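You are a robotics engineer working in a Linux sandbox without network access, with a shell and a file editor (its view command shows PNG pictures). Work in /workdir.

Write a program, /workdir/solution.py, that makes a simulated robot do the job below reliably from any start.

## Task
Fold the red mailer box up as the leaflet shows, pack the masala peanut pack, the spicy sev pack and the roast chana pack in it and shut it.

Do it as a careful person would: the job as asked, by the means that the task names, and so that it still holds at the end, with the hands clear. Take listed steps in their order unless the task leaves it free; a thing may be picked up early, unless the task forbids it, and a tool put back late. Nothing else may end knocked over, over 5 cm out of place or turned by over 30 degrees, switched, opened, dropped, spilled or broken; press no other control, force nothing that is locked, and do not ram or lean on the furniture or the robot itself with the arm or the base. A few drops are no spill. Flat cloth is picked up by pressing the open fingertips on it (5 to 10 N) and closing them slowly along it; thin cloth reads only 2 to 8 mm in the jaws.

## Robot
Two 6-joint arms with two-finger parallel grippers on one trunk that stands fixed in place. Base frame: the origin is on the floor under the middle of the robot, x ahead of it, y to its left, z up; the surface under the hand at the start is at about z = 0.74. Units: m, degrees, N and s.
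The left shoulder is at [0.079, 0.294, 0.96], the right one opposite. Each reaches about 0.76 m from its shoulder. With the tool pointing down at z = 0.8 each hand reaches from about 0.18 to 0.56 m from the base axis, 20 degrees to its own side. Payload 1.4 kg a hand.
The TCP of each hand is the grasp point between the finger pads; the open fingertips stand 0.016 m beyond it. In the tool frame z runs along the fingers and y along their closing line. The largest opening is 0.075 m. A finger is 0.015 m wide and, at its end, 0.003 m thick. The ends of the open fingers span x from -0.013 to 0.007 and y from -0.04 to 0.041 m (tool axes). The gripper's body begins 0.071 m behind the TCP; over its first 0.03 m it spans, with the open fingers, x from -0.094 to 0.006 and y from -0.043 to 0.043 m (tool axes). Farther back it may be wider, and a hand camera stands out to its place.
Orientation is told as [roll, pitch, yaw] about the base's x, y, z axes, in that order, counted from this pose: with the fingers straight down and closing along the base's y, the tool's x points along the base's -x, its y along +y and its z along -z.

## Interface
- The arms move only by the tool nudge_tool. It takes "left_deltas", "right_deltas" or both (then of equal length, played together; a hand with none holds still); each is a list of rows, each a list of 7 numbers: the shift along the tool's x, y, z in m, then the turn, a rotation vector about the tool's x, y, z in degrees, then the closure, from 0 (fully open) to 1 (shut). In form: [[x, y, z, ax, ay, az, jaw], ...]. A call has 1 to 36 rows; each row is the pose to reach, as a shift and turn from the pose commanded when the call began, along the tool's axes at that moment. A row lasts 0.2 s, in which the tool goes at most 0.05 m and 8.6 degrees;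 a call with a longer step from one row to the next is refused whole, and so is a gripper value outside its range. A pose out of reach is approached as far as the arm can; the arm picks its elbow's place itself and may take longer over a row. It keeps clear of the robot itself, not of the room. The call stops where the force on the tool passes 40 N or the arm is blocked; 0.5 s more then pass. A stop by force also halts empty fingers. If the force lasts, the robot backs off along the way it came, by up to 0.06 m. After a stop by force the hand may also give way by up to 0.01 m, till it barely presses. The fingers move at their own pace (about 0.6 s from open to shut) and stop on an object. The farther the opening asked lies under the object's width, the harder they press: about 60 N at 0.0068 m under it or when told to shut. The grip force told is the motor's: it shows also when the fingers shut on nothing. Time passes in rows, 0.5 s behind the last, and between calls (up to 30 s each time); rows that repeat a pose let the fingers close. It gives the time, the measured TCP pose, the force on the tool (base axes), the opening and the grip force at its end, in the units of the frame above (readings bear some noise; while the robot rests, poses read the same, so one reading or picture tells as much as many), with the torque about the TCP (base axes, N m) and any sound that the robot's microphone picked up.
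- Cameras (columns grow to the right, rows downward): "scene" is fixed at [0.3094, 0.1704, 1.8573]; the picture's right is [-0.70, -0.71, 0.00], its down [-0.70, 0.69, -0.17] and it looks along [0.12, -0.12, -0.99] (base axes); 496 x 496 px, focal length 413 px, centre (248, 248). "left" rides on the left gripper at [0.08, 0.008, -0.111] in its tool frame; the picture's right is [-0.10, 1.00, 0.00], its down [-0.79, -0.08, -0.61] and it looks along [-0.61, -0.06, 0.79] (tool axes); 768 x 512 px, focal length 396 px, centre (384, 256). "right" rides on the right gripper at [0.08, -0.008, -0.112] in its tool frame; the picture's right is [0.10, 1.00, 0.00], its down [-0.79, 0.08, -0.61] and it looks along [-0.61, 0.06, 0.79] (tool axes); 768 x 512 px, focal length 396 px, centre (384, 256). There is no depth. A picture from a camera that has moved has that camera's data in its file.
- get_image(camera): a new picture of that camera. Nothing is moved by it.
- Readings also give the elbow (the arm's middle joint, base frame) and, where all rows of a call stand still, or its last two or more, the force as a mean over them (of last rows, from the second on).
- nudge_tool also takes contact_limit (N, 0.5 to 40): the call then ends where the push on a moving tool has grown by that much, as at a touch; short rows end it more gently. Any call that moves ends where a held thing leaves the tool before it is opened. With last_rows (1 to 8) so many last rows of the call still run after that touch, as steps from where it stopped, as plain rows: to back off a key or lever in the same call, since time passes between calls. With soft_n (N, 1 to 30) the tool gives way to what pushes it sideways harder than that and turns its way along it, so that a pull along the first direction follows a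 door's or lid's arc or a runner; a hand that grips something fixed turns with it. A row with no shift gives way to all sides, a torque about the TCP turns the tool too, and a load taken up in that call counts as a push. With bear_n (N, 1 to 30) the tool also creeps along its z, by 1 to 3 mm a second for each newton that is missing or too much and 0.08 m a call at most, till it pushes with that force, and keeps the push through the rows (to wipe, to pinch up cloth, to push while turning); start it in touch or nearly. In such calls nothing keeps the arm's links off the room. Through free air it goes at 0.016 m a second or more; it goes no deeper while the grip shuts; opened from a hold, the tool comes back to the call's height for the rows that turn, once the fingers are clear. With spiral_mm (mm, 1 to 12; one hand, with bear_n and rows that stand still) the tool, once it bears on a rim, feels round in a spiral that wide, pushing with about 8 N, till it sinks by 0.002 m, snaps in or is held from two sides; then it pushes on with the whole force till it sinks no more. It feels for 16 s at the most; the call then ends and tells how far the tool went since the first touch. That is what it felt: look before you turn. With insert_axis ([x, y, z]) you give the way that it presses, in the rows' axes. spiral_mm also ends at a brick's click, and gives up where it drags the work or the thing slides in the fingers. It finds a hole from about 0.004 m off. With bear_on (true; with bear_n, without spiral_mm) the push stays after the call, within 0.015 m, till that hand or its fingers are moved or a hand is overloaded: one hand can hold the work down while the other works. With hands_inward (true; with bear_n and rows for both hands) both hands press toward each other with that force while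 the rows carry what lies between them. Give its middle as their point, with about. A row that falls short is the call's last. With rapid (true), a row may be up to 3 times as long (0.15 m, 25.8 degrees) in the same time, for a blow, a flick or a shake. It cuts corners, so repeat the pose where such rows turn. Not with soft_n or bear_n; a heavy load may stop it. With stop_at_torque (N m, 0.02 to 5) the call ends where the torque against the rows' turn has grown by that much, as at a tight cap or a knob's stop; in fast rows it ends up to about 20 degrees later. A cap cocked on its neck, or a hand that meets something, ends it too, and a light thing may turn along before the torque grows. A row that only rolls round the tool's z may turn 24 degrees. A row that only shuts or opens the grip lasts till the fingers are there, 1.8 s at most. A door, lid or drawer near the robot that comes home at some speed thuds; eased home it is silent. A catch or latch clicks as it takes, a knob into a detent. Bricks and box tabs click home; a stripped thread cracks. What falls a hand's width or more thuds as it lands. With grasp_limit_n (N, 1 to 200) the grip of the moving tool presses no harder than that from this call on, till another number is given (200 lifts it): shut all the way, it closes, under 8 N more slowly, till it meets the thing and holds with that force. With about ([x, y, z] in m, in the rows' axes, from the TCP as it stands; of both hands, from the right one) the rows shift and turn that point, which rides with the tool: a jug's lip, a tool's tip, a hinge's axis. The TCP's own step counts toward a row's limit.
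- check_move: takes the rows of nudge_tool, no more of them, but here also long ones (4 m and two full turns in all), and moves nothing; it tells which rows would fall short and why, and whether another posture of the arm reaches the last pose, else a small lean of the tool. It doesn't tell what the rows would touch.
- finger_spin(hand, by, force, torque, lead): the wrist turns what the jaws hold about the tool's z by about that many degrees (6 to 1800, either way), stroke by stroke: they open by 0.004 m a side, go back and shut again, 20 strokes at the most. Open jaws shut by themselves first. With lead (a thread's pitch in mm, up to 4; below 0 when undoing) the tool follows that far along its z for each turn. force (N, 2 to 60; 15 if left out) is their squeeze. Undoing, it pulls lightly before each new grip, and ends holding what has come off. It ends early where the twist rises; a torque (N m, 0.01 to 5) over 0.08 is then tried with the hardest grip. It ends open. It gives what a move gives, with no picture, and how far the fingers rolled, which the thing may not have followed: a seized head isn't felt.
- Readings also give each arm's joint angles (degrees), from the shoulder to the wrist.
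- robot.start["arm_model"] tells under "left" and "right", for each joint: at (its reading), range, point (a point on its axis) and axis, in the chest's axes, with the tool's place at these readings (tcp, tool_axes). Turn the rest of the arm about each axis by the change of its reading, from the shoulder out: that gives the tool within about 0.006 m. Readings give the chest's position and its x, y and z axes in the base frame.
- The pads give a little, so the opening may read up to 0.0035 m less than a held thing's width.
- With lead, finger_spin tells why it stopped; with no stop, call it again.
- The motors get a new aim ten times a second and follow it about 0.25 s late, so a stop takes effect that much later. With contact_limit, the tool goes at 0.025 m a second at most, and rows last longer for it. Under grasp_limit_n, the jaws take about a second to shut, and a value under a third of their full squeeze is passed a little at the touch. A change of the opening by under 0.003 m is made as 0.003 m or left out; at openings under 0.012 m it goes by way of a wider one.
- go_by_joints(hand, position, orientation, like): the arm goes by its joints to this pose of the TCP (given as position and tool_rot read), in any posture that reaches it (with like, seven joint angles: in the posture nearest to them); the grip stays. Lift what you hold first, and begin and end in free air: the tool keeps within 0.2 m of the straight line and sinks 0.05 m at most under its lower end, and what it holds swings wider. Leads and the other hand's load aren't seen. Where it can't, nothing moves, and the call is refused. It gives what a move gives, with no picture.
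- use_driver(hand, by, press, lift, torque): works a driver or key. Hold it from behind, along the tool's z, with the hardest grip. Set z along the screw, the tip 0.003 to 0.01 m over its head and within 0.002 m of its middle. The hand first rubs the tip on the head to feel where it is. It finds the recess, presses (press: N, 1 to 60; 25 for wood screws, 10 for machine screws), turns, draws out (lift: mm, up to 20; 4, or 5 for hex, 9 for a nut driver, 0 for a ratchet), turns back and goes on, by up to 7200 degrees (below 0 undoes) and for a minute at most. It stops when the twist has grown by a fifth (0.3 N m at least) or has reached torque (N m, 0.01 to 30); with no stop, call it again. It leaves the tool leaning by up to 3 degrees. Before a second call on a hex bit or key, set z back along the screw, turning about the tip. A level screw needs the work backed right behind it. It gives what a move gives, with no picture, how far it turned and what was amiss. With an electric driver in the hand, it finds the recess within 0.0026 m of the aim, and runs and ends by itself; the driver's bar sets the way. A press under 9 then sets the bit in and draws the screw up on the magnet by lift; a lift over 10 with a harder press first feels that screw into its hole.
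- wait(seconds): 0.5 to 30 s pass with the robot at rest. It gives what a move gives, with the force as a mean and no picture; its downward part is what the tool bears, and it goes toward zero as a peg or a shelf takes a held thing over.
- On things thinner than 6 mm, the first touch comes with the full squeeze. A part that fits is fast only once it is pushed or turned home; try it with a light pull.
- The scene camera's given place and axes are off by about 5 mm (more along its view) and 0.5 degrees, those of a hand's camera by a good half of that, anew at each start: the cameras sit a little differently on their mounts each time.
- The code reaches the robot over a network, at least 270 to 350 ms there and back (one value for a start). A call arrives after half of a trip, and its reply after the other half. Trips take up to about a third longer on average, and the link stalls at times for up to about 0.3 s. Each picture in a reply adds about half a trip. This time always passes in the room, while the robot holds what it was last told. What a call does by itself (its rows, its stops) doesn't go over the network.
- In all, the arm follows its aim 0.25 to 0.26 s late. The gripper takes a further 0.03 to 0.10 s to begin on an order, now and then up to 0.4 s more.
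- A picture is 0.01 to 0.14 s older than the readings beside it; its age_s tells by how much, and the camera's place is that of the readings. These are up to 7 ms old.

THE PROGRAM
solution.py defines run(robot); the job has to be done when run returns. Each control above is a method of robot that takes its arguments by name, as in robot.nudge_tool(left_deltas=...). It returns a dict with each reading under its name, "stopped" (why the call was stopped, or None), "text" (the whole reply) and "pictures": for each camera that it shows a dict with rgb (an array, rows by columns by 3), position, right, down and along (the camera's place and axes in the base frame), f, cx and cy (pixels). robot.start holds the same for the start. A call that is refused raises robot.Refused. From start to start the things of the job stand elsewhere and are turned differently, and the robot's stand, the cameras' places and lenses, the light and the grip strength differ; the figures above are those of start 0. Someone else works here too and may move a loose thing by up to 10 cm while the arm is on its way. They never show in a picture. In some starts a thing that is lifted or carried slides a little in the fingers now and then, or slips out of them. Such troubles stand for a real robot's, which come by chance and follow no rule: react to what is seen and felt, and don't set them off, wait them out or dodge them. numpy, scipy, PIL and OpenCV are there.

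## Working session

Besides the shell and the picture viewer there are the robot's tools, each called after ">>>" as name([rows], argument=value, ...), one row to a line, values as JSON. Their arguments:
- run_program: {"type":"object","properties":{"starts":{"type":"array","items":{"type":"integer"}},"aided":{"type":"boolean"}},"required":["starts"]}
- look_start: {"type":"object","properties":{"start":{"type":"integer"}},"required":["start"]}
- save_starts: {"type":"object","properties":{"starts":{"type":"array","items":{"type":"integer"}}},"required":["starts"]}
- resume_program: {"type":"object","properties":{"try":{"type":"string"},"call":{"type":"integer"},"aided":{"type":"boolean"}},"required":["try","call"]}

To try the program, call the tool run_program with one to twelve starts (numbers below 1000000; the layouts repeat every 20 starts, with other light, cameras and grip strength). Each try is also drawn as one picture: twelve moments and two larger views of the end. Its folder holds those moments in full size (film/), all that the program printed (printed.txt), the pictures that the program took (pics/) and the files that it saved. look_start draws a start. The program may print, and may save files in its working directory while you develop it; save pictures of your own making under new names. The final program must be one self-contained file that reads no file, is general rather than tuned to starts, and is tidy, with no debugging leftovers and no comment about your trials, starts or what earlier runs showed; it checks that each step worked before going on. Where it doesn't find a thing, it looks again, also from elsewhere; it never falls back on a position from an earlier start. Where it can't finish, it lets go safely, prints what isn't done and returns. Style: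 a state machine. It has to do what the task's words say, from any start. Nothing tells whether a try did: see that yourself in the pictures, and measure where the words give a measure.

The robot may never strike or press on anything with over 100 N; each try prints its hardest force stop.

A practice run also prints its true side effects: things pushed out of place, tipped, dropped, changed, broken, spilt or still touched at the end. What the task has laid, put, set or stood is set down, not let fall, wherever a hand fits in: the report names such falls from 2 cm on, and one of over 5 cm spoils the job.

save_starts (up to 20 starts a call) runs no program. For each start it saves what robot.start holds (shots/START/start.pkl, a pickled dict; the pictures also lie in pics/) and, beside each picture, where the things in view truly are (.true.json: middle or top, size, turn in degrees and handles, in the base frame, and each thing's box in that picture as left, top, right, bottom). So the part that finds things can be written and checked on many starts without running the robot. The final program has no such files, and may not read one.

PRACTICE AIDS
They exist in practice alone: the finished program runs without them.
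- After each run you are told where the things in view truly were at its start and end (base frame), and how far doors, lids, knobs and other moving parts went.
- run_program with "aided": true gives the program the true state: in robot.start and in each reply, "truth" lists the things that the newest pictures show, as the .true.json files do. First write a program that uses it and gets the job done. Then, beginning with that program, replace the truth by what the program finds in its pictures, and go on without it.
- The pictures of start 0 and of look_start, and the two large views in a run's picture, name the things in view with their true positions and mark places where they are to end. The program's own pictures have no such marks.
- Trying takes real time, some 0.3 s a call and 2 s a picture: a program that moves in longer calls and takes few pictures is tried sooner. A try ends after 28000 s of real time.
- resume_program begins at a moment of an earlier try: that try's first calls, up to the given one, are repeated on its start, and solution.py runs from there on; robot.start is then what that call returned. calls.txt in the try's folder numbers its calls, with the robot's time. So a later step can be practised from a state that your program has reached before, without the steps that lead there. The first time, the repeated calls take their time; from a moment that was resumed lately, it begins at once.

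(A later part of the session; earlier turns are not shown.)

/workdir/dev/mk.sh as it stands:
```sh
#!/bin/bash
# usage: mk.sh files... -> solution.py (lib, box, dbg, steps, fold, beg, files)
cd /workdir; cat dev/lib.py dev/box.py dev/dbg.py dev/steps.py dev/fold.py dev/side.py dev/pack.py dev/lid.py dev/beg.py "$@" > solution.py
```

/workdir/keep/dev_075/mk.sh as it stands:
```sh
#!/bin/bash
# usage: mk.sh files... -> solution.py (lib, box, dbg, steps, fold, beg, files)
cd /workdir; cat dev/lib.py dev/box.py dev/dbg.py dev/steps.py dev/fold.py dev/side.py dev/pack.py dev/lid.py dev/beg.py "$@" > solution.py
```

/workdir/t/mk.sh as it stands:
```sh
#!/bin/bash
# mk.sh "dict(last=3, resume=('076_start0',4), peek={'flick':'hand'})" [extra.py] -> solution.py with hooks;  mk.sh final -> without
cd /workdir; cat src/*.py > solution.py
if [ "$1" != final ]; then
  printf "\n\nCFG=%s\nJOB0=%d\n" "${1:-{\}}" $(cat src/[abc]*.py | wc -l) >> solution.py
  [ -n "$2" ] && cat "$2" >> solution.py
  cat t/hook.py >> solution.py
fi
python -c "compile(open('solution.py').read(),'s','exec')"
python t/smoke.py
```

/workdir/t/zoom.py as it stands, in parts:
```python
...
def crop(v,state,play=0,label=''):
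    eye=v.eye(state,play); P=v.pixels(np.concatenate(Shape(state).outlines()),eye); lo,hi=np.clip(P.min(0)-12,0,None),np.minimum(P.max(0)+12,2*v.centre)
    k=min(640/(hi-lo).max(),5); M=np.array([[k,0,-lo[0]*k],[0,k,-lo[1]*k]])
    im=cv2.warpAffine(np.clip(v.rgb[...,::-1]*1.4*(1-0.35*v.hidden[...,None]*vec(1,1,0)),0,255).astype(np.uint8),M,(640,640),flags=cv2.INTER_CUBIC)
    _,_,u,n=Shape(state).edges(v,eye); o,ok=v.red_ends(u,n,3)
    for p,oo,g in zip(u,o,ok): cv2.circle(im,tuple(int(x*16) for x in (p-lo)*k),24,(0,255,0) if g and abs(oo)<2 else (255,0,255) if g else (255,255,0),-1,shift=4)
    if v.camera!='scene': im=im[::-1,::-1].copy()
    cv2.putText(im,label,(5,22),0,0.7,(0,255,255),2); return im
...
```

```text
truly, at the end (base frame, m): red mailer box middle [0.405, 0.071, 0.741], turned -64.0 degrees; pack tray middle [0.453, -0.156, 0.747], turned -90.0 degrees; red mailer box right wall top middle [0.444, -0.01, 0.807], turned to 84.3 degrees (shut 90.0, open 0.0); red mailer box right outer wall middle [0.446, -0.013, 0.774], turned to 89.6 degrees (shut 90.0, open 0.0); red mailer box right lid wing middle [0.442, -0.002, 0.78], turned to 91.1 degrees (shut 90.0, open 0.0); red mailer box right inner wall middle [0.443, -0.007, 0.775], turned to 95.0 degrees (shut 90.0, open 0.0); red mailer box front wall middle [0.354, 0.046, 0.774], turned to 89.3 degrees (shut 90.0, open 0.0); red mailer box tuck flap middle [0.356, 0.047, 0.773], turned to 88.4 degrees (shut 90.0, open 0.0); red mailer box left wall top middle [0.365, 0.152, 0.807], turned to 82.8 degrees (shut 90.0, open 0.0); red mailer box lid middle [0.405, 0.071, 0.804], turned to 91.2 degrees (shut 90.0, open 0.0); red mailer box left outer wall middle [0.363, 0.155, 0.774], turned to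 89.6 degrees (shut 90.0, open 0.0); red mailer box left inner wall middle [0.367, 0.148, 0.775], turned to 96.5 degrees (shut 90.0, open 0.0); red mailer box left lid wing middle [0.37, 0.144, 0.78], turned to 93.1 degrees (shut 90.0, open 0.0); red mailer box back wall middle [0.455, 0.095, 0.774], turned to 91.1 degrees (shut 90.0, open 0.0)
truly, parts that move: red mailer box right front ear turns from 90 (shut) to 0 (open) degrees: -0 at the start, -45.3 to 166 on the way, 89.5 at the end; red mailer box front wall turns from 90 (shut) to 0 (open) degrees: 0 at the start, 0 to 152 on the way, 89.3 at the end; red mailer box right outer wall turns from 90 (shut) to 0 (open) degrees: -0 at the start, -0 to 90.4 on the way, 89.6 at the end; red mailer box right wall top turns from 90 (shut) to 0 (open) degrees: 0 at the start, 0 to 98.5 on the way, 84.3 at the end; red mailer box right inner wall turns from 90 (shut) to 0 (open) degrees: 0 at the start, 0 to 110.7 on the way, 95 at the end; red mailer box left front ear turns from 90 (shut) to 0 (open) degrees: -0 at the start, -45.3 to 163.8 on the way, 89.5 at the end; red mailer box right back ear turns from 90 (shut) to 0 (open) degrees: 0 at the start, -71.7 to 168.2 on the way, 89.5 at the end; red mailer box back wall turns from 90 (shut) to 0 (open) degrees: -0 at the start, -0 to 159.1 on the way, 91.1 at the end
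Trouble while trying to shut the lid: the finger has slid off the right side
The box is folded, packed and shut.

start 47: the program ran to its end; ended at 976 s after 532 calls; force stops 0; side effects: none; picture: runs/112_start47/film.png
truly, at the start (base frame, m): red mailer box middle [0.391, 0.179, 0.741], turned -72.0 degrees; masala peanut pack middle [0.331, -0.153, 0.757], turned -117.0 degrees; red mailer box inside top [0.395, 0.18, 0.743], turned -72.0 degrees; spicy sev pack middle [0.401, -0.184, 0.757], turned -114.0 degrees; roast chana pack middle [0.47, -0.214, 0.757], turned -111.0 degrees; red mailer box front wall middle [0.306, 0.151, 0.741], turned to 0.0 degrees (shut 90.0, open 0.0); red mailer box right front ear middle [0.343, 0.042, 0.741], turned to -0.0 degrees (shut 90.0, open 0.0); red mailer box right outer wall middle [0.429, 0.059, 0.741], turned to -0.0 degrees (shut 90.0, open 0.0); red mailer box right wall top middle [0.441, 0.025, 0.741], turned to 0.0 degrees (shut 90.0, open 0.0); red mailer box left front ear middle [0.272, 0.261, 0.741], turned to -0.0 degrees (shut 90.0, open 0.0); red mailer box right inner wall middle [0.451, -0.009, 0.741], turned to 0.0 degrees (shut 90.0, open 0.0); red mailer box back wall middle [0.476, 0.206, 0.741], turned to -0.0 degrees (shut 90.0, open 0.0); red mailer box left outer wall middle [0.352, 0.299, 0.741], turned to -0.0 degrees (shut 90.0, open 0.0); red mailer box right back ear middle [0.51, 0.096, 0.741], turned to 0.0 degrees (shut 90.0, open 0.0); pack tray middle [0.401, -0.184, 0.747], turned -114.0 degrees; red mailer box left wall top middle [0.341, 0.333, 0.741], turned to 0.0 degrees (shut 90.0, open 0.0)
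truly, at the end (base frame, m): red mailer box middle [0.406, 0.066, 0.741], turned -64.0 degrees; pack tray middle [0.401, -0.184, 0.747], turned -114.0 degrees; red mailer box right wall top middle [0.446, -0.015, 0.807], turned to 82.0 degrees (shut 90.0, open 0.0); red mailer box right outer wall middle [0.447, -0.018, 0.774], turned to 89.6 degrees (shut 90.0, open 0.0); red mailer box right inner wall middle [0.444, -0.012, 0.775], turned to 97.3 degrees (shut 90.0, open 0.0); red mailer box right lid wing middle [0.442, -0.006, 0.78], turned to 93.3 degrees (shut 90.0, open 0.0); red mailer box front wall middle [0.355, 0.041, 0.774], turned to 89.2 degrees (shut 90.0, open 0.0); red mailer box tuck flap middle [0.358, 0.042, 0.773], turned to 88.4 degrees (shut 90.0, open 0.0); red mailer box left wall top middle [0.367, 0.147, 0.807], turned to 80.8 degrees (shut 90.0, open 0.0); red mailer box lid middle [0.406, 0.066, 0.804], turned to 91.2 degrees (shut 90.0, open 0.0); red mailer box left outer wall middle [0.365, 0.15, 0.774], turned to 89.6 degrees (shut 90.0, open 0.0); red mailer box left inner wall middle [0.368, 0.144, 0.776], turned to 98.5 degrees (shut 90.0, open 0.0); red mailer box back wall middle [0.456, 0.091, 0.774], turned to 91.1 degrees (shut 90.0, open 0.0)
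truly, parts that move: red mailer box front wall turns from 90 (shut) to 0 (open) degrees: 0 at the start, -0.2 to 161 on the way, 89.2 at the end; red mailer box right front ear turns from 90 (shut) to 0 (open) degrees: -0 at the start, -76.9 to 167.2 on the way, 89.5 at the end; red mailer box right outer wall turns from 90 (shut) to 0 (open) degrees: -0 at the start, -0 to 90.4 on the way, 89.6 at the end; red mailer box right wall top turns from 90 (shut) to 0 (open) degrees: 0 at the start, 0 to 98.7 on the way, 82 at the end; red mailer box left front ear turns from 90 (shut) to 0 (open) degrees: -0 at the start, -76.9 to 159.6 on the way, 89.5 at the end; red mailer box right inner wall turns from 90 (shut) to 0 (open) degrees: 0 at the start, 0 to 109.5 on the way, 97.3 at the end; red mailer box back wall turns from 90 (shut) to 0 (open) degrees: -0 at the start, -0 to 159.4 on the way, 91.1 at the end; red mailer box left outer wall turns from 90 (shut) to 0 (open) degrees: -0 at the start, -0 to 90.4 on the way, 89.6 at the end
The box is folded, packed and shut.

start 48: the program ran to its end; ended at 894 s after 466 calls; force stops 0; side effects: none; picture: runs/112_start48/film.png
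truly, at the start (base frame, m): red mailer box middle [0.362, 0.205, 0.741], turned -72.0 degrees; masala peanut pack middle [0.357, -0.185, 0.757], turned -97.0 degrees; red mailer box inside top [0.366, 0.207, 0.743], turned -72.0 degrees; spicy sev pack middle [0.433, -0.19, 0.757], turned -94.0 degrees; roast chana pack middle [0.509, -0.195, 0.757], turned -91.0 degrees; red mailer box front wall middle [0.277, 0.178, 0.741], turned to 0.0 degrees (shut 90.0, open 0.0); red mailer box right front ear middle [0.314, 0.069, 0.741], turned to -0.0 degrees (shut 90.0, open 0.0); red mailer box right outer wall middle [0.401, 0.086, 0.741], turned to -0.0 degrees (shut 90.0, open 0.0); red mailer box right wall top middle [0.412, 0.052, 0.741], turned to 0.0 degrees (shut 90.0, open 0.0); red mailer box right inner wall middle [0.423, 0.018, 0.741], turned to 0.0 degrees (shut 90.0, open 0.0); red mailer box left front ear middle [0.243, 0.287, 0.741], turned to -0.0 degrees (shut 90.0, open 0.0); red mailer box back wall middle [0.446, 0.233, 0.741], turned to -0.0 degrees (shut 90.0, open 0.0); red mailer box right back ear middle [0.481, 0.124, 0.741], turned to 0.0 degrees (shut 90.0, open 0.0); pack tray middle [0.433, -0.19, 0.747], turned -94.0 degrees; red mailer box left outer wall middle [0.322, 0.325, 0.741], turned to -0.0 degrees (shut 90.0, open 0.0); red mailer box left wall top middle [0.311, 0.359, 0.741], turned to 0.0 degrees (shut 90.0, open 0.0)
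truly, at the end (base frame, m): red mailer box middle [0.404, 0.063, 0.741], turned -64.0 degrees; masala peanut pack middle [0.383, -0.172, 0.757], turned -94.0 degrees; red mailer box inside top [0.407, 0.065, 0.743], turned -64.0 degrees; spicy sev pack middle [0.44, -0.19, 0.757], turned -94.0 degrees; roast chana pack middle [0.51, -0.195, 0.757], turned -91.0 degrees; pack tray middle [0.434, -0.19, 0.747], turned -94.0 degrees; red mailer box right wall top middle [0.442, -0.018, 0.807], turned to 85.7 degrees (shut 90.0, open 0.0); red mailer box right outer wall middle [0.444, -0.021, 0.774], turned to 89.6 degrees (shut 90.0, open 0.0); red mailer box right inner wall middle [0.441, -0.015, 0.775], turned to 93.7 degrees (shut 90.0, open 0.0); red mailer box left lid wing middle [0.434, 0.168, 0.864], turned to 90.4 degrees (shut 90.0, open 0.0); red mailer box right lid wing middle [0.504, 0.023, 0.864], turned to 95.4 degrees (shut 90.0, open 0.0); red mailer box front wall middle [0.353, 0.039, 0.774], turned to 90.0 degrees (shut 90.0, open 0.0); red mailer box left wall top middle [0.365, 0.145, 0.807], turned to 82.0 degrees (shut 90.0, open 0.0); red mailer box left outer wall middle [0.363, 0.148, 0.774], turned to 89.6 degrees (shut 90.0, open 0.0); red mailer box left inner wall middle [0.366, 0.141, 0.775], turned to 97.3 degrees (shut 90.0, open 0.0); red mailer box tuck flap middle [0.505, 0.112, 0.916], turned to 68.6 degrees (shut 90.0, open 0.0)
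truly, parts that move: red mailer box front wall turns from 90 (shut) to 0 (open) degrees: 0 at the start, -0.1 to 151.2 on the way, 90 at the end; red mailer box right front ear turns from 90 (shut) to 0 (open) degrees: -0 at the start, -42.2 to 165 on the way, 89.5 at the end; red mailer box right outer wall turns from 90 (shut) to 0 (open) degrees: -0 at the start, -0 to 90.4 on the way, 89.6 at the end; red mailer box right wall top turns from 90 (shut) to 0 (open) degrees: 0 at the start, 0 to 98.7 on the way, 85.7 at the end; red mailer box right inner wall turns from 90 (shut) to 0 (open) degrees: 0 at the start, 0 to 108.4 on the way, 93.7 at the end; red mailer box left front ear turns from 90 (shut) to 0 (open) degrees: -0 at the start, -42.2 to 162.6 on the way, 89.5 at the end; red mailer box back wall turns from 90 (shut) to 0 (open) degrees: -0 at the start, -0 to 160.3 on the way, 90.2 at the end; red mailer box right back ear turns from 90 (shut) to 0 (open) degrees: 0 at the start, -74.6 to 172 on the way, 89.5 at the end
Trouble while trying to pack the masala peanut pack: stopped in row 5 (right hand): the held thing left the tool; the commanded pose is now the measured one
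Trouble while trying to pack the masala peanut pack: a finger has not got down beside the masala peanut pack
Trouble while trying to pack the masala peanut pack: the masala peanut pack has been moved
Trouble while trying to pack the masala peanut pack: a finger has not got down beside the masala peanut pack
Not done: pack the masala peanut pack, pack the spicy sev pack, pack the roast chana pack, shut the lid

start 53: the program ran to its end; ended at 910 s after 487 calls; force stops 0; side effects: none; picture: runs/112_start53/film.png
truly, at the start (base frame, m): red mailer box middle [0.375, 0.12, 0.741], turned -86.0 degrees; masala peanut pack middle [0.376, -0.196, 0.757], turned -81.0 degrees; red mailer box inside top [0.379, 0.12, 0.743], turned -86.0 degrees; spicy sev pack middle [0.45, -0.18, 0.757], turned -78.0 degrees; roast chana pack middle [0.525, -0.164, 0.757], turned -75.0 degrees; red mailer box front wall middle [0.286, 0.113, 0.741], turned to 0.0 degrees (shut 90.0, open 0.0); red mailer box right front ear middle [0.296, -0.002, 0.741], turned to -0.0 degrees (shut 90.0, open 0.0); red mailer box right outer wall middle [0.384, -0.006, 0.741], turned to -0.0 degrees (shut 90.0, open 0.0); red mailer box left front ear middle [0.278, 0.228, 0.741], turned to -0.0 degrees (shut 90.0, open 0.0); red mailer box right wall top middle [0.387, -0.042, 0.741], turned to 0.0 degrees (shut 90.0, open 0.0); red mailer box right inner wall middle [0.39, -0.077, 0.741], turned to 0.0 degrees (shut 90.0, open 0.0); red mailer box left outer wall middle [0.365, 0.245, 0.741], turned to -0.0 degrees (shut 90.0, open 0.0); pack tray middle [0.45, -0.18, 0.747], turned -78.0 degrees; red mailer box back wall middle [0.463, 0.127, 0.741], turned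 to -0.0 degrees (shut 90.0, open 0.0); red mailer box right back ear middle [0.471, 0.012, 0.741], turned to 0.0 degrees (shut 90.0, open 0.0); red mailer box left wall top middle [0.362, 0.281, 0.741], turned to 0.0 degrees (shut 90.0, open 0.0)
truly, at the end (base frame, m): red mailer box middle [0.402, 0.073, 0.741], turned -66.0 degrees; pack tray middle [0.451, -0.18, 0.747], turned -78.0 degrees; red mailer box right wall top middle [0.439, -0.009, 0.807], turned to 87.7 degrees (shut 90.0, open 0.0); red mailer box right outer wall middle [0.44, -0.012, 0.774], turned to 89.6 degrees (shut 90.0, open 0.0); red mailer box right inner wall middle [0.437, -0.006, 0.775], turned to 91.7 degrees (shut 90.0, open 0.0); red mailer box right lid wing middle [0.435, 0.001, 0.78], turned to 95.5 degrees (shut 90.0, open 0.0); red mailer box left wall top middle [0.366, 0.156, 0.807], turned to 81.9 degrees (shut 90.0, open 0.0); red mailer box front wall middle [0.35, 0.05, 0.774], turned to 89.3 degrees (shut 90.0, open 0.0); red mailer box tuck flap middle [0.353, 0.051, 0.773], turned to 88.4 degrees (shut 90.0, open 0.0); red mailer box left outer wall middle [0.364, 0.159, 0.774], turned to 89.6 degrees (shut 90.0, open 0.0); red mailer box lid middle [0.402, 0.073, 0.804], turned to 91.2 degrees (shut 90.0, open 0.0); red mailer box left inner wall middle [0.367, 0.152, 0.775], turned to 97.4 degrees (shut 90.0, open 0.0); red mailer box back wall middle [0.453, 0.096, 0.774], turned to 91.1 degrees (shut 90.0, open 0.0)
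truly, parts that move: red mailer box front wall turns from 90 (shut) to 0 (open) degrees: 0 at the start, 0 to 154.8 on the way, 89.3 at the end; red mailer box right front ear turns from 90 (shut) to 0 (open) degrees: -0 at the start, -54.4 to 168.6 on the way, 89.5 at the end; red mailer box right outer wall turns from 90 (shut) to 0 (open) degrees: -0 at the start, -0 to 90.4 on the way, 89.6 at the end; red mailer box left front ear turns from 90 (shut) to 0 (open) degrees: -0 at the start, -54.4 to 165.8 on the way, 89.5 at the end; red mailer box right wall top turns from 90 (shut) to 0 (open) degrees: 0 at the start, 0 to 98.4 on the way, 87.7 at the end; red mailer box right inner wall turns from 90 (shut) to 0 (open) degrees: 0 at the start, 0 to 107 on the way, 91.7 at the end; red mailer box left outer wall turns from 90 (shut) to 0 (open) degrees: -0 at the start, -0 to 90.3 on the way, 89.6 at the end; red mailer box back wall turns from 90 (shut) to 0 (open) degrees: -0 at the start, -0 to 160 on the way, 91.1 at the end
The box is folded, packed and shut.

start 54: the program ran to its end; ended at 763 s after 383 calls; force stops 0; side effects: none; picture: runs/112_start54/film.png
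truly, at the start (base frame, m): red mailer box middle [0.382, 0.169, 0.741], turned -104.0 degrees; masala peanut pack middle [0.342, -0.178, 0.757], turned -101.0 degrees; red mailer box inside top [0.386, 0.168, 0.743], turned -104.0 degrees; spicy sev pack middle [0.417, -0.188, 0.757], turned -98.0 degrees; roast chana pack middle [0.493, -0.198, 0.757], turned -95.0 degrees; red mailer box front wall middle [0.296, 0.191, 0.741], turned to 0.0 degrees (shut 90.0, open 0.0); red mailer box back wall middle [0.469, 0.148, 0.741], turned to -0.0 degrees (shut 90.0, open 0.0); red mailer box right outer wall middle [0.352, 0.047, 0.741], turned to -0.0 degrees (shut 90.0, open 0.0); red mailer box left outer wall middle [0.413, 0.292, 0.741], turned to -0.0 degrees (shut 90.0, open 0.0); red mailer box right front ear middle [0.269, 0.079, 0.741], turned to -0.0 degrees (shut 90.0, open 0.0); red mailer box left front ear middle [0.325, 0.302, 0.741], turned to -0.0 degrees (shut 90.0, open 0.0); red mailer box right back ear middle [0.439, 0.037, 0.741], turned to 0.0 degrees (shut 90.0, open 0.0); red mailer box right inner wall middle [0.335, -0.022, 0.741], turned to 0.0 degrees (shut 90.0, open 0.0); red mailer box left back ear middle [0.495, 0.26, 0.741], turned to 0.0 degrees (shut 90.0, open 0.0); red mailer box right wall top middle [0.343, 0.012, 0.741], turned to 0.0 degrees (shut 90.0, open 0.0); red mailer box left wall top middle [0.421, 0.326, 0.741], turned to 0.0 degrees (shut 90.0, open 0.0)
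truly, at the end (base frame, m): red mailer box middle [0.42, 0.169, 0.741], turned -81.0 degrees; masala peanut pack middle [0.341, -0.193, 0.757], turned -98.0 degrees; red mailer box inside top [0.424, 0.17, 0.743], turned -81.0 degrees; spicy sev pack middle [0.416, -0.202, 0.757], turned -95.0 degrees; roast chana pack middle [0.492, -0.209, 0.757], turned -92.0 degrees; red mailer box left lid wing middle [0.49, 0.288, 0.856], turned to 9.8 degrees (shut 90.0, open 0.0); red mailer box left inner wall middle [0.394, 0.328, 0.789], turned to 69.6 degrees (shut 90.0, open 0.0); red mailer box left wall top middle [0.394, 0.327, 0.756], turned to 12.3 degrees (shut 90.0, open 0.0); pack tray middle [0.415, -0.205, 0.747], turned -95.0 degrees; red mailer box left back ear middle [0.443, 0.279, 0.775], turned to 54.1 degrees (shut 90.0, open 0.0); red mailer box left outer wall middle [0.4, 0.293, 0.748], turned to 11.5 degrees (shut 90.0, open 0.0); red mailer box left front ear middle [0.372, 0.256, 0.774], turned to 82.3 degrees (shut 90.0, open 0.0); red mailer box tuck flap middle [0.552, 0.19, 0.926], turned to -0.6 degrees (shut 90.0, open 0.0); red mailer box lid middle [0.51, 0.184, 0.854], turned to -22.7 degrees (shut 90.0, open 0.0); red mailer box right inner wall middle [0.451, -0.025, 0.744], turned to 1.3 degrees (shut 90.0, open 0.0); red mailer box back wall middle [0.48, 0.179, 0.774], turned to 83.0 degrees (shut 90.0, open 0.0)
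truly, parts that move: red mailer box front wall turns from 90 (shut) to 0 (open) degrees: 0 at the start, 0 to 160.6 on the way, 85.7 at the end; red mailer box back wall turns from 90 (shut) to 0 (open) degrees: -0 at the start, -0 to 152.3 on the way, 83 at the end; red mailer box right outer wall turns from 90 (shut) to 0 (open) degrees: -0 at the start, -0 to 8.1 on the way, 0.7 at the end; red mailer box left outer wall turns from 90 (shut) to 0 (open) degrees: -0 at the start, -0 to 90.5 on the way, 11.5 at the end; red mailer box right front ear turns from 90 (shut) to 0 (open) degrees: -0 at the start, -75.6 to 0.1 on the way, -28 at the end; red mailer box left front ear turns from 90 (shut) to 0 (open) degrees: -0 at the start, -75.6 to 161.5 on the way, 82.3 at the end; red mailer box right back ear turns from 90 (shut) to 0 (open) degrees: 0 at the start, -49.4 to 0.1 on the way, -19.9 at the end; red mailer box right inner wall turns from 90 (shut) to 0 (open) degrees: 0 at the start, 0 to 1.8 on the way, 1.3 at the end
Trouble while trying to lock the left side: the box has been moved
Trouble while trying to close the left side: the left side does not close
Trouble while trying to close the left side: the left side does not close
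Trouble while trying to close the left side: the left side does not close
Not done: close the left side, lock the left side, close the right side, lock the right side, fold the right wing, fold the left wing, fold the tuck flap, crease the tuck flap, pack the masala peanut pack, pack the spicy sev pack, pack the roast chana pack, shut the lid

start 55: the program ran to its end; ended at 953 s after 515 calls; force stops 0; side effects: none; picture: runs/112_start55/film.png
truly, at the start (base frame, m): red mailer box middle [0.425, 0.2, 0.741], turned -118.0 degrees; red mailer box inside top [0.429, 0.199, 0.743], turned -118.0 degrees; spicy sev pack middle [0.411, -0.158, 0.757], turned -84.0 degrees; roast chana pack middle [0.487, -0.15, 0.757], turned -81.0 degrees; red mailer box front wall middle [0.346, 0.242, 0.741], turned to 0.0 degrees (shut 90.0, open 0.0); red mailer box right front ear middle [0.294, 0.139, 0.741], turned to -0.0 degrees (shut 90.0, open 0.0); red mailer box right outer wall middle [0.367, 0.089, 0.741], turned to -0.0 degrees (shut 90.0, open 0.0); red mailer box right wall top middle [0.35, 0.057, 0.741], turned to 0.0 degrees (shut 90.0, open 0.0); red mailer box left front ear middle [0.401, 0.343, 0.741], turned to -0.0 degrees (shut 90.0, open 0.0); red mailer box back wall middle [0.504, 0.159, 0.741], turned to -0.0 degrees (shut 90.0, open 0.0); red mailer box right inner wall middle [0.334, 0.026, 0.741], turned to 0.0 degrees (shut 90.0, open 0.0); red mailer box left outer wall middle [0.483, 0.312, 0.741], turned to -0.0 degrees (shut 90.0, open 0.0); red mailer box right back ear middle [0.449, 0.058, 0.741], turned to 0.0 degrees (shut 90.0, open 0.0); red mailer box left wall top middle [0.5, 0.344, 0.741],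 turned to 0.0 degrees (shut 90.0, open 0.0); red mailer box left back ear middle [0.556, 0.262, 0.741], turned to 0.0 degrees (shut 90.0, open 0.0); red mailer box left inner wall middle [0.516, 0.375, 0.741], turned to 0.0 degrees (shut 90.0, open 0.0)
truly, at the end (base frame, m): red mailer box middle [0.413, 0.065, 0.741], turned -65.0 degrees; pack tray middle [0.411, -0.158, 0.747], turned -84.0 degrees; red mailer box right wall top middle [0.45, -0.017, 0.807], turned to 80.4 degrees (shut 90.0, open 0.0); red mailer box right outer wall middle [0.452, -0.02, 0.774], turned to 89.7 degrees (shut 90.0, open 0.0); red mailer box right inner wall middle [0.449, -0.013, 0.776], turned to 98.9 degrees (shut 90.0, open 0.0); red mailer box front wall middle [0.361, 0.041, 0.774], turned to 89.2 degrees (shut 90.0, open 0.0); red mailer box tuck flap middle [0.364, 0.042, 0.773], turned to 88.4 degrees (shut 90.0, open 0.0); red mailer box left wall top middle [0.375, 0.147, 0.807], turned to 81.5 degrees (shut 90.0, open 0.0); red mailer box lid middle [0.413, 0.065, 0.804], turned to 91.2 degrees (shut 90.0, open 0.0); red mailer box left outer wall middle [0.373, 0.15, 0.774], turned to 89.6 degrees (shut 90.0, open 0.0); red mailer box left inner wall middle [0.376, 0.143, 0.776], turned to 97.8 degrees (shut 90.0, open 0.0); red mailer box back wall middle [0.463, 0.088, 0.774], turned to 91.1 degrees (shut 90.0, open 0.0)
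truly, parts that move: red mailer box front wall turns from 90 (shut) to 0 (open) degrees: 0 at the start, -0.2 to 152.2 on the way, 89.2 at the end; red mailer box right front ear turns from 90 (shut) to 0 (open) degrees: -0 at the start, -45.3 to 165.3 on the way, 89.5 at the end; red mailer box right outer wall turns from 90 (shut) to 0 (open) degrees: -0 at the start, -0 to 90.4 on the way, 89.7 at the end; red mailer box right wall top turns from 90 (shut) to 0 (open) degrees: 0 at the start, 0 to 98.7 on the way, 80.4 at the end; red mailer box left front ear turns from 90 (shut) to 0 (open) degrees: -0 at the start, -45.3 to 161.9 on the way, 89.5 at the end; red mailer box back wall turns from 90 (shut) to 0 (open) degrees: -0 at the start, -0 to 159.2 on the way, 91.1 at the end; red mailer box right inner wall turns from 90 (shut) to 0 (open) degrees: 0 at the start, 0 to 109.3 on the way, 98.9 at the end; red mailer box left outer wall turns from 90 (shut) to 0 (open) degrees: -0 at the start, -0 to 90.4 on the way, 89.6 at the end
Trouble while trying to pack the spicy sev pack: a finger has not got down beside the spicy sev pack
The box is folded, packed and shut.

start 56: the program ran to its end; ended at 684 s after 319 calls; force stops 1, the hardest at 47 N; side effects: none; picture: runs/112_start56/film.png
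truly, at the start (base frame, m): red mailer box middle [0.371, 0.199, 0.741], turned -117.0 degrees; masala peanut pack middle [0.368, -0.134, 0.757], turned -118.0 degrees; red mailer box inside top [0.375, 0.197, 0.743], turned -117.0 degrees; spicy sev pack middle [0.437, -0.166, 0.757], turned -115.0 degrees; roast chana pack middle [0.506, -0.198, 0.757], turned -112.0 degrees; red mailer box front wall middle [0.292, 0.239, 0.741], turned to 0.0 degrees (shut 90.0, open 0.0); red mailer box back wall middle [0.45, 0.158, 0.741], turned to -0.0 degrees (shut 90.0, open 0.0); red mailer box right outer wall middle [0.313, 0.087, 0.741], turned to -0.0 degrees (shut 90.0, open 0.0); red mailer box right front ear middle [0.241, 0.137, 0.741], turned to -0.0 degrees (shut 90.0, open 0.0); red mailer box left outer wall middle [0.429, 0.311, 0.741], turned to -0.0 degrees (shut 90.0, open 0.0); red mailer box left front ear middle [0.346, 0.341, 0.741], turned to -0.0 degrees (shut 90.0, open 0.0); red mailer box right back ear middle [0.396, 0.056, 0.741], turned to 0.0 degrees (shut 90.0, open 0.0); red mailer box right wall top middle [0.297, 0.055, 0.741], turned to 0.0 degrees (shut 90.0, open 0.0); red mailer box left back ear middle [0.502, 0.261, 0.741], turned to 0.0 degrees (shut 90.0, open 0.0); red mailer box left wall top middle [0.446, 0.342, 0.741], turned to 0.0 degrees (shut 90.0, open 0.0); red mailer box right inner wall middle [0.281, 0.023, 0.741], turned to 0.0 degrees (shut 90.0, open 0.0)
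truly, at the end (base frame, m): red mailer box middle [0.422, 0.171, 0.741], turned -84.0 degrees; masala peanut pack middle [0.368, -0.134, 0.757], turned -118.0 degrees; red mailer box inside top [0.426, 0.171, 0.743], turned -84.0 degrees; spicy sev pack middle [0.437, -0.166, 0.757], turned -115.0 degrees; roast chana pack middle [0.506, -0.198, 0.757], turned -112.0 degrees; red mailer box left inner wall middle [0.406, 0.331, 0.789], turned to 69.8 degrees (shut 90.0, open 0.0); red mailer box left lid wing middle [0.495, 0.273, 0.862], turned to 59.4 degrees (shut 90.0, open 0.0); red mailer box left wall top middle [0.406, 0.331, 0.756], turned to 13.6 degrees (shut 90.0, open 0.0); red mailer box left back ear middle [0.456, 0.281, 0.776], turned to 50.2 degrees (shut 90.0, open 0.0); pack tray middle [0.437, -0.166, 0.747], turned -115.0 degrees; red mailer box left outer wall middle [0.409, 0.296, 0.748], turned to 11.2 degrees (shut 90.0, open 0.0); red mailer box left front ear middle [0.379, 0.261, 0.774], turned to 81.0 degrees (shut 90.0, open 0.0); red mailer box tuck flap middle [0.566, 0.185, 0.923], turned to -1.0 degrees (shut 90.0, open 0.0); red mailer box lid middle [0.522, 0.181, 0.852], turned to -18.3 degrees (shut 90.0, open 0.0); red mailer box right inner wall middle [0.441, -0.025, 0.744], turned to 1.3 degrees (shut 90.0, open 0.0); red mailer box back wall middle [0.485, 0.177, 0.773], turned to 76.6 degrees (shut 90.0, open 0.0)
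truly, parts that move: red mailer box front wall turns from 90 (shut) to 0 (open) degrees: 0 at the start, -0.1 to 161.1 on the way, 86.2 at the end; red mailer box back wall turns from 90 (shut) to 0 (open) degrees: -0 at the start, -0 to 147.4 on the way, 76.6 at the end; red mailer box right outer wall turns from 90 (shut) to 0 (open) degrees: -0 at the start, -0 to 7.9 on the way, 0.6 at the end; red mailer box right front ear turns from 90 (shut) to 0 (open) degrees: -0 at the start, -77.2 to 0.1 on the way, -25.9 at the end; red mailer box left outer wall turns from 90 (shut) to 0 (open) degrees: -0 at the start, -1.7 to 91.2 on the way, 11.2 at the end; red mailer box left front ear turns from 90 (shut) to 0 (open) degrees: -0 at the start, -77.2 to 157.5 on the way, 81 at the end; red mailer box right back ear turns from 90 (shut) to 0 (open) degrees: 0 at the start, -28.1 to 0.1 on the way, -9.4 at the end; red mailer box right wall top turns from 90 (shut) to 0 (open) degrees: 0 at the start, 0 to 2.3 on the way, 1.2 at the end
Trouble while trying to close the left side: stopped in row 10 (left hand): the force on the tool passed its limit at 47 N (the readings are from after the stop); the commanded pose is now the measured one
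Trouble while trying to close the left side: the left side does not close
Trouble while trying to close the left side: the left side does not close
Trouble while trying to close the left side: the left side does not close
Not done: close the left side, lock the left side, close the right side, lock the right side, fold the right wing, fold the left wing, fold the tuck flap, crease the tuck flap, pack the masala peanut pack, pack the spicy sev pack, pack the roast chana pack, shut the lid

start 57: the program ran to its end; ended at 941 s after 504 calls; force stops 1, the hardest at 40 N; side effects: none; picture: runs/112_start57/film.png
truly, at the start (base frame, m): red mailer box middle [0.422, 0.131, 0.741], turned -118.0 degrees; masala peanut pack middle [0.376, -0.184, 0.757], turned -99.0 degrees; red mailer box inside top [0.425, 0.129, 0.743], turned -118.0 degrees; spicy sev pack middle [0.451, -0.193, 0.757], turned -96.0 degrees; roast chana pack middle [0.527, -0.202, 0.757], turned -93.0 degrees; red mailer box front wall middle [0.343, 0.172, 0.741], turned to 0.0 degrees (shut 90.0, open 0.0); red mailer box right front ear middle [0.291, 0.07, 0.741], turned to -0.0 degrees (shut 90.0, open 0.0); pack tray middle [0.451, -0.193, 0.747], turned -96.0 degrees; red mailer box left front ear middle [0.398, 0.273, 0.741], turned to -0.0 degrees (shut 90.0, open 0.0); red mailer box right outer wall middle [0.363, 0.019, 0.741], turned to -0.0 degrees (shut 90.0, open 0.0); red mailer box left outer wall middle [0.48, 0.242, 0.741], turned to -0.0 degrees (shut 90.0, open 0.0); red mailer box back wall middle [0.501, 0.089, 0.741], turned to -0.0 degrees (shut 90.0, open 0.0); red mailer box right inner wall middle [0.33, -0.044, 0.741], turned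 to 0.0 degrees (shut 90.0, open 0.0); red mailer box right wall top middle [0.347, -0.013, 0.741], turned to 0.0 degrees (shut 90.0, open 0.0); red mailer box left wall top middle [0.497, 0.274, 0.741], turned to 0.0 degrees (shut 90.0, open 0.0); red mailer box right back ear middle [0.446, -0.012, 0.741], turned to 0.0 degrees (shut 90.0, open 0.0)
truly, at the end (base frame, m): red mailer box middle [0.402, 0.065, 0.741], turned -66.0 degrees; pack tray middle [0.451, -0.193, 0.747], turned -96.0 degrees; red mailer box right wall top middle [0.439, -0.017, 0.807], turned to 87.9 degrees (shut 90.0, open 0.0); red mailer box right outer wall middle [0.441, -0.02, 0.774], turned to 89.6 degrees (shut 90.0, open 0.0); red mailer box right inner wall middle [0.438, -0.013, 0.775], turned to 91.5 degrees (shut 90.0, open 0.0); red mailer box right lid wing middle [0.436, -0.007, 0.78], turned to 94.4 degrees (shut 90.0, open 0.0); red mailer box front wall middle [0.35, 0.042, 0.774], turned to 89.3 degrees (shut 90.0, open 0.0); red mailer box tuck flap middle [0.353, 0.043, 0.773], turned to 88.4 degrees (shut 90.0, open 0.0); red mailer box left wall top middle [0.365, 0.147, 0.807], turned to 82.1 degrees (shut 90.0, open 0.0); red mailer box lid middle [0.402, 0.065, 0.804], turned to 91.2 degrees (shut 90.0, open 0.0); red mailer box left outer wall middle [0.363, 0.15, 0.774], turned to 89.6 degrees (shut 90.0, open 0.0); red mailer box left inner wall middle [0.366, 0.144, 0.775], turned to 97.2 degrees (shut 90.0, open 0.0); red mailer box back wall middle [0.453, 0.088, 0.774], turned to 91.1 degrees (shut 90.0, open 0.0)
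truly, parts that move: red mailer box front wall turns from 90 (shut) to 0 (open) degrees: 0 at the start, 0 to 161 on the way, 89.3 at the end; red mailer box right front ear turns from 90 (shut) to 0 (open) degrees: -0 at the start, -76.9 to 171 on the way, 89.5 at the end; red mailer box left front ear turns from 90 (shut) to 0 (open) degrees: -0 at the start, -76.9 to 166.5 on the way, 89.5 at the end; red mailer box right outer wall turns from 90 (shut) to 0 (open) degrees: -0 at the start, -0 to 90.4 on the way, 89.6 at the end; red mailer box left outer wall turns from 90 (shut) to 0 (open) degrees: -0 at the start, -0 to 90.3 on the way, 89.6 at the end; red mailer box back wall turns from 90 (shut) to 0 (open) degrees: -0 at the start, -0 to 160.6 on the way, 91.1 at the end; red mailer box right inner wall turns from 90 (shut) to 0 (open) degrees: 0 at the start, 0 to 108.3 on the way, 91.5 at the end; red mailer box right wall top turns from 90 (shut) to 0 (open) degrees: 0 at the start, 0 to 98.6 on the way, 87.9 at the end
Trouble while trying to prop the lid up: stopped in row 4 (right hand): the force on the tool passed its limit at 40 N (the readings are from after the stop); the commanded pose is now the measured one
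The box is folded, packed and shut.
```

```bash
cd /workdir
for s in 44 54 56; do echo == $s; ls runs/112_start$s/pics | grep png | awk -F_ '$1>120 && $1<260' | sed 's/.png//' | tr '\n' ' '; echo; done; cat t/hook.py | head -150
```

```text
== 44
128_scene 129_left 130_right 134_scene 135_right 141_scene 142_left 161_scene 162_left 163_right 166_scene 167_left 171_scene 172_right 176_scene 177_left 178_right 180_scene 181_right 191_scene 192_left 198_scene 199_left 253_scene 254_left 255_right 257_scene 258_left 
== 54
129_scene 130_left 131_right 135_scene 136_right 142_scene 143_left 162_scene 163_left 164_right 166_scene 167_left 171_scene 172_right 176_scene 177_left 178_right 180_scene 181_right 191_scene 192_left 198_scene 199_left 258_scene 259_left 
== 56
141_scene 142_left 143_right 146_scene 147_right 153_scene 154_left 173_scene 174_left 175_right 177_scene 178_left 182_scene 183_right 187_scene 188_left 189_right 191_scene 192_right 202_scene 203_left 210_scene 211_left 233_scene 234_left 235_right 237_scene 238_right 


# ================================================================= development hooks (not in the final file)
import inspect as _inspect, pickle as _pickle, time as _time, traceback as _tb
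np.set_printoptions(precision=1,suppress=True,linewidth=250)
_LOG=open('log.txt','w'); CTX={'n':0,'truth':{},'lags':[],'looks':[]}
_print=print
def log(*a): _print(*a,file=_LOG); _LOG.flush()
TN={'front wall':'front','back wall':'back','lid':'lid','tuck flap':'tuck'}
for _s in HANDS:
    for _a,_b in(('front ear','front ear'),('back ear','back ear'),('outer wall','outer'),('wall top','top'),('inner wall','inner'),('lid wing','wing')): TN[f'{_s} {_a}']=f'{_s} {_b}'
SHORT={n:(n.split()[0][0].upper()+''.join(w[0] for w in n.split()[1:]) if ' ' in n else n) for n in CREASES}
def _tag():
    f=_inspect.currentframe().f_back.f_back; out=[]
    while f:
        if f.f_code.co_qualname.startswith('Job.') and '<' not in f.f_code.co_qualname: out.append(f'{f.f_code.co_name}:{f.f_lineno-JOB0}')
        f=f.f_back
    return '/'.join(out[:2])
class Counted:
    def __init__(s,robot): s._r=robot
    def __getattr__(s,k):
        v=getattr(s._r,k)
        if k in('start','Refused'): return v
        def call(**a):
            CTX['n']+=1; r=v(**a)
            if k=='get_image':
                CTX['truth'].update({t['name']:t for t in r.get('truth') or []})
            else:
                CTX['truth']={}
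                ex={k:v for k,v in r.items() if not any(k==h+'_'+x for h in HANDS for x in ('position','tool_rot','wrist_force','wrist_torque','grip_width','grip_force','joint angles','elbow')) and k not in('text','time','truth','pictures','chest position','chest axes') and 'allow a turn' not in k and 'mean force' not in k and k!='stops so far' and v}
                if ex: log('  !',CTX['n'],_tag(),str(ex)[:260])
            return r
        return call
def true_box():
    T=CTX['truth']; ang={TN[n[15:]]:t['now'] for n,t in T.items() if 'now' in t}; b=T.get('red mailer box'); box=CTX['job'].box
    return ang,(vec(b['centre'][0]*1000,b['centre'][1]*1000,box.pose[2]+(b['yaw']+90-box.pose[2]+90)%180-90,b['tilt']) if b else None)
def peek(cam='scene',tag=''):
    if not CFG.get('aided',1): return
    CTX['job'].eyes.robot.get_image(camera=cam); ang,b=true_box()
    log('  SEE',f"#{CTX['n']}",tag,b,' '.join(f'{SHORT[k]}{v:.0f}' for k,v in ang.items() if abs(v)>.6))
_play,_look,_take,_fit,_jaws=Arms.play,Eyes.look,Eyes.take,Eyes.fit,Arms.jaws
def play(self,paths,**o):
    tag=_tag(); before={h:read_joints(self.reading,h) for h in HANDS}; sent=dict(self.sent); rows={h:self.rows(h,a,o.get('pace',40),o.get('bend',8)) for h,a in paths.items()}
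    try: return _play(self,paths,**o)
    finally:
        box=CTX['job'].box; free=_inspect.currentframe().f_back.f_code.co_name=='swing'
        for h in paths:
            w=self.where(h); e=box.R.T@(w-self.aim[h].point); q,qc=read_joints(self.reading,h),inverse(h,*self.sent[h])
            CTX['lags'].append(dict(hand=h,tag=tag,free=free,q=q,before=before[h],path=np.array([inverse(h,*sent[h])]+[inverse(h,p,R) for p,R,_ in rows[h]]),push=self.aim[h].push,F=self.reading[h+'_wrist_force'],qi=inverse(h,*read_pose(self.reading,h))))
            log(f"{'s' if free else 'm'} #{CTX['n']} {tag} {h[0]} at{box.local(w).round().astype(int)} e{e.round().astype(int)} w{self.width(h):.0f}")
        for k,cam in CFG.get('peek',{}).items():
            if not free and tag.startswith(k): peek(cam if cam!='hand' else list(paths)[0],tag)
def jaws(self,hand,*a):
    r=_jaws(self,hand,*a); log(f"j #{CTX['n']} {_tag()} {hand[0]} {a} w{self.width(hand):.1f}"); return r
def take(self,camera):
    v=_take(self,camera); v.n=CTX['n']; return v
def fit(self,views,prior,spread):
    r=_fit(self,views,prior,spread); CTX['match']=CTX.get('match','')+f' {r[0]:.2f}'
    CTX['looks'].append(dict(views=[(v.n,v.camera,{k:x for k,x in v.reading.items() if k not in('pictures','arm_model','truth','text')}) for v in views],prior=prior,spread=spread,cov=self.covariance,state=r.state,match=r.match,truth=true_box(),tag=_tag())); return r
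def look(self,*c,**k):
    CTX['match']=''; unsure=[n for n,d in self.doubt.items() if d>3.01]
    try: return _look(self,*c,**k)
    finally:
        ang,b=true_box(); A=self.box.angles
        s=' '.join(f'{SHORT[n]}{A[n]:.0f}'+(f'({ang[n]:.0f})' if n in ang and abs(ang[n]-A[n])>2 else '')+(f'~{self.doubt[n]:.0f}' if self.doubt[n]>3.5 else '') for n in CREASES if n in unsure or n in ang and abs(ang[n]-A[n])>5)
        log(f"L #{CTX['n']} {_tag()} {''.join(x[0] for x in c)}{CTX['match']} {self.box.pose.round().astype(int)}",'' if b is None else f'd{self.box.pose-b[:3]}'+(f' tilt{b[3]}' if b[3] else ''),s)
Arms.play,Eyes.look,Eyes.take,Eyes.fit,Arms.jaws=play,look,take,fit,jaws
def _dump(job):
    plain=lambda o:{k:v for k,v in vars(o).items() if k not in('robot','arms','box','eyes','views')}
    a=plain(job.arms); a['aim']={h:vars(x) for h,x in a['aim'].items()}; a['reading']={k:v for k,v in a['reading'].items() if k not in('pictures','arm_model')}
    return dict(n=CTX['n'],arms=a,box=plain(job.box),eyes=plain(job.eyes),job=plain(job))
_init,_run,_bring=Job.__init__,run,Job.bring_box
INDEX={s.name:k for k,s in enumerate(s for s in STATES if 'again' not in s.name)}
def init(self,robot):
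    _init(self,robot); CTX['job']=self
    if CFG.get('resume'):
        d=_pickle.load(open('/workdir/runs/%s/state%s.pkl'%CFG['resume'][:2],'rb')); CTX['n']=d['n']; K=CFG['resume'][-1]
        self.found,self.pressed,self.packed=K>0,{s for s,k in(('left',5),('right',7)) if K>k},set(list(TINTS)[:max(0,K-12)])
        for o,k in((self.arms,'arms'),(self.box,'box'),(self.eyes,'eyes'),(self,'job')): vars(o).update(d[k])
        self.arms.aim={h:Aim(**x) for h,x in self.arms.aim.items()}; exec(CFG.get('set',''))
def bring(job,pose):
    name=_inspect.currentframe().f_back.f_locals['state'].name; k=INDEX.get(name,-1); seen=CTX.setdefault('dumped',Counter())
    log(f"== {k if k>=0 else 99} {name} #{CTX['n']} t{job.arms.reading['time']:.0f} real{_time.time()-T0:.0f}")
    _pickle.dump(_dump(job),open(f"state{k if k>=0 else 99}{'_%d'%seen[k] if seen[k] else ''}.pkl",'wb')); seen[k]+=1
    if k>CFG.get('last',99): raise StopIteration
    _bring(job,pose)
Job.__init__,Job.bring_box=init,bring
def print(*a): log('  PRINT',*a); _print(*a)
T0=_time.time()
if CFG.get('resume'): STATES=([s for s in STATES if INDEX.get(s.name)==CFG['resume'][-1]][0]._replace(is_done=lambda job:True),)+STATES
TRIES=CFG.get('tries',TRIES)
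def run(robot):
    try: _run(Counted(robot)); log('END')
    except StopIteration: log('STOP')
    except Exception: log(_tb.format_exc()); raise
    finally:
        j=CTX['job']; log(f"t{j.arms.reading['time']:.0f} real{_time.time()-T0:.0f} calls{CTX['n']} off",j.arms.offset['left'],j.arms.offset['right'])
        _pickle.dump({k:CTX[k] for k in('lags','looks')},open('data.pkl','wb'))
```

```bash
cd /workdir; cat > t/mont.py <<'E'
import sys
from PIL import Image, ImageDraw
# mont.py RUN name1 name2 ... ; scene pictures are cropped round the box
run=sys.argv[1]; ims=[]
for n in sys.argv[2:]:
    if ':' in n: run,n=n.split(':')
    im=Image.open(f'/workdir/runs/{run}/pics/{n}.png')
    im=im.crop((110,130,335,280)).resize((576,384),Image.LANCZOS) if 'scene' in n else im.resize((576,384))
    ImageDraw.Draw(im).text((4,4),run+' '+n,fill=(0,0,255)); ims.append(im)
c=min(3,len(ims)); W=Image.new('RGB',(576*c,384*((len(ims)+c-1)//c)))
for i,im in enumerate(ims): W.paste(im,(576*(i%c),384*(i//c)))
W.save('/tmp/v.png')
E
python t/mont.py 112_start44 198_scene 199_left 253_scene 254_left 255_right 258_left; awk '$1>183 && $1<262' runs/112_start44/calls.txt | awk '{printf "%s:%s%s ",$1,$2,substr($4,1,1)}'
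```

```text
184:375.6n 185:377.5n 186:378.5n 187:379.8n 188:381.1n 189:382.5n 190:384.4n 191:386.0n 192:387.6n 193:389.7n 194:390.8n 195:391.8n 196:393.3n 197:395.2n 198:396.9n 199:399.1n 200:400.9n 201:402.2n 202:403.2n 203:404.4n 204:406.4n 205:408.1n 206:409.7n 207:411.5n 208:412.6n 209:413.7n 210:415.1n 211:417.0n 212:418.6n 213:420.3n 214:422.3n 215:423.4n 216:424.6n 217:426.3n 218:428.5n 219:429.8n 220:431.4n 221:434.8n 222:435.1g 223:435.7g 224:436.2g 225:443.1n 226:443.4g 227:443.9g 228:447.2n 229:448.8n 230:450.6n 231:452.3n 232:454.1n 233:455.8n 234:457.6n 235:458.9n 236:460.1n 237:461.9n 238:463.8n 239:465.9n 240:467.5n 241:469.4n 242:470.6n 243:472.1n 244:474.4n 245:476.3n 246:478.4n 247:480.0n 248:482.0n 249:483.3n 250:484.5n 251:486.2n 252:488.5n 253:490.6n 254:492.2n 255:494.1n 256:495.3n 257:496.5n 258:498.2n 259:500.4n 260:500.7g 261:501.2g 
```

View /tmp/v.png

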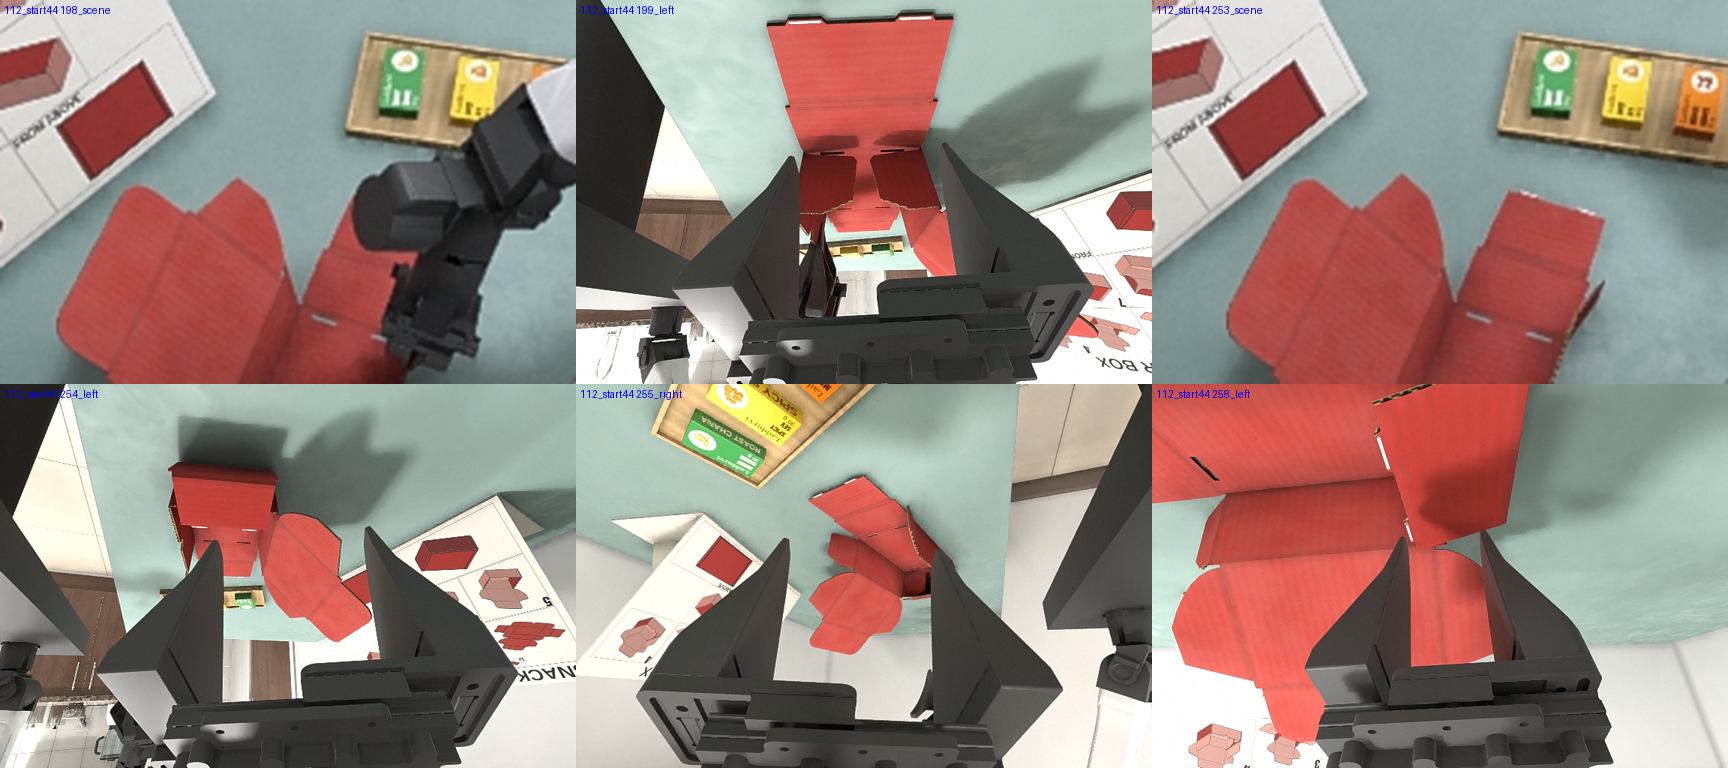

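```bash
cd /workdir; t/mk.sh "dict(last=4,tries=1,peek={'roll_side':'hand','lean':'hand','seat_tabs':'hand','straighten':'hand'})"
```

```text
smoke ok
```

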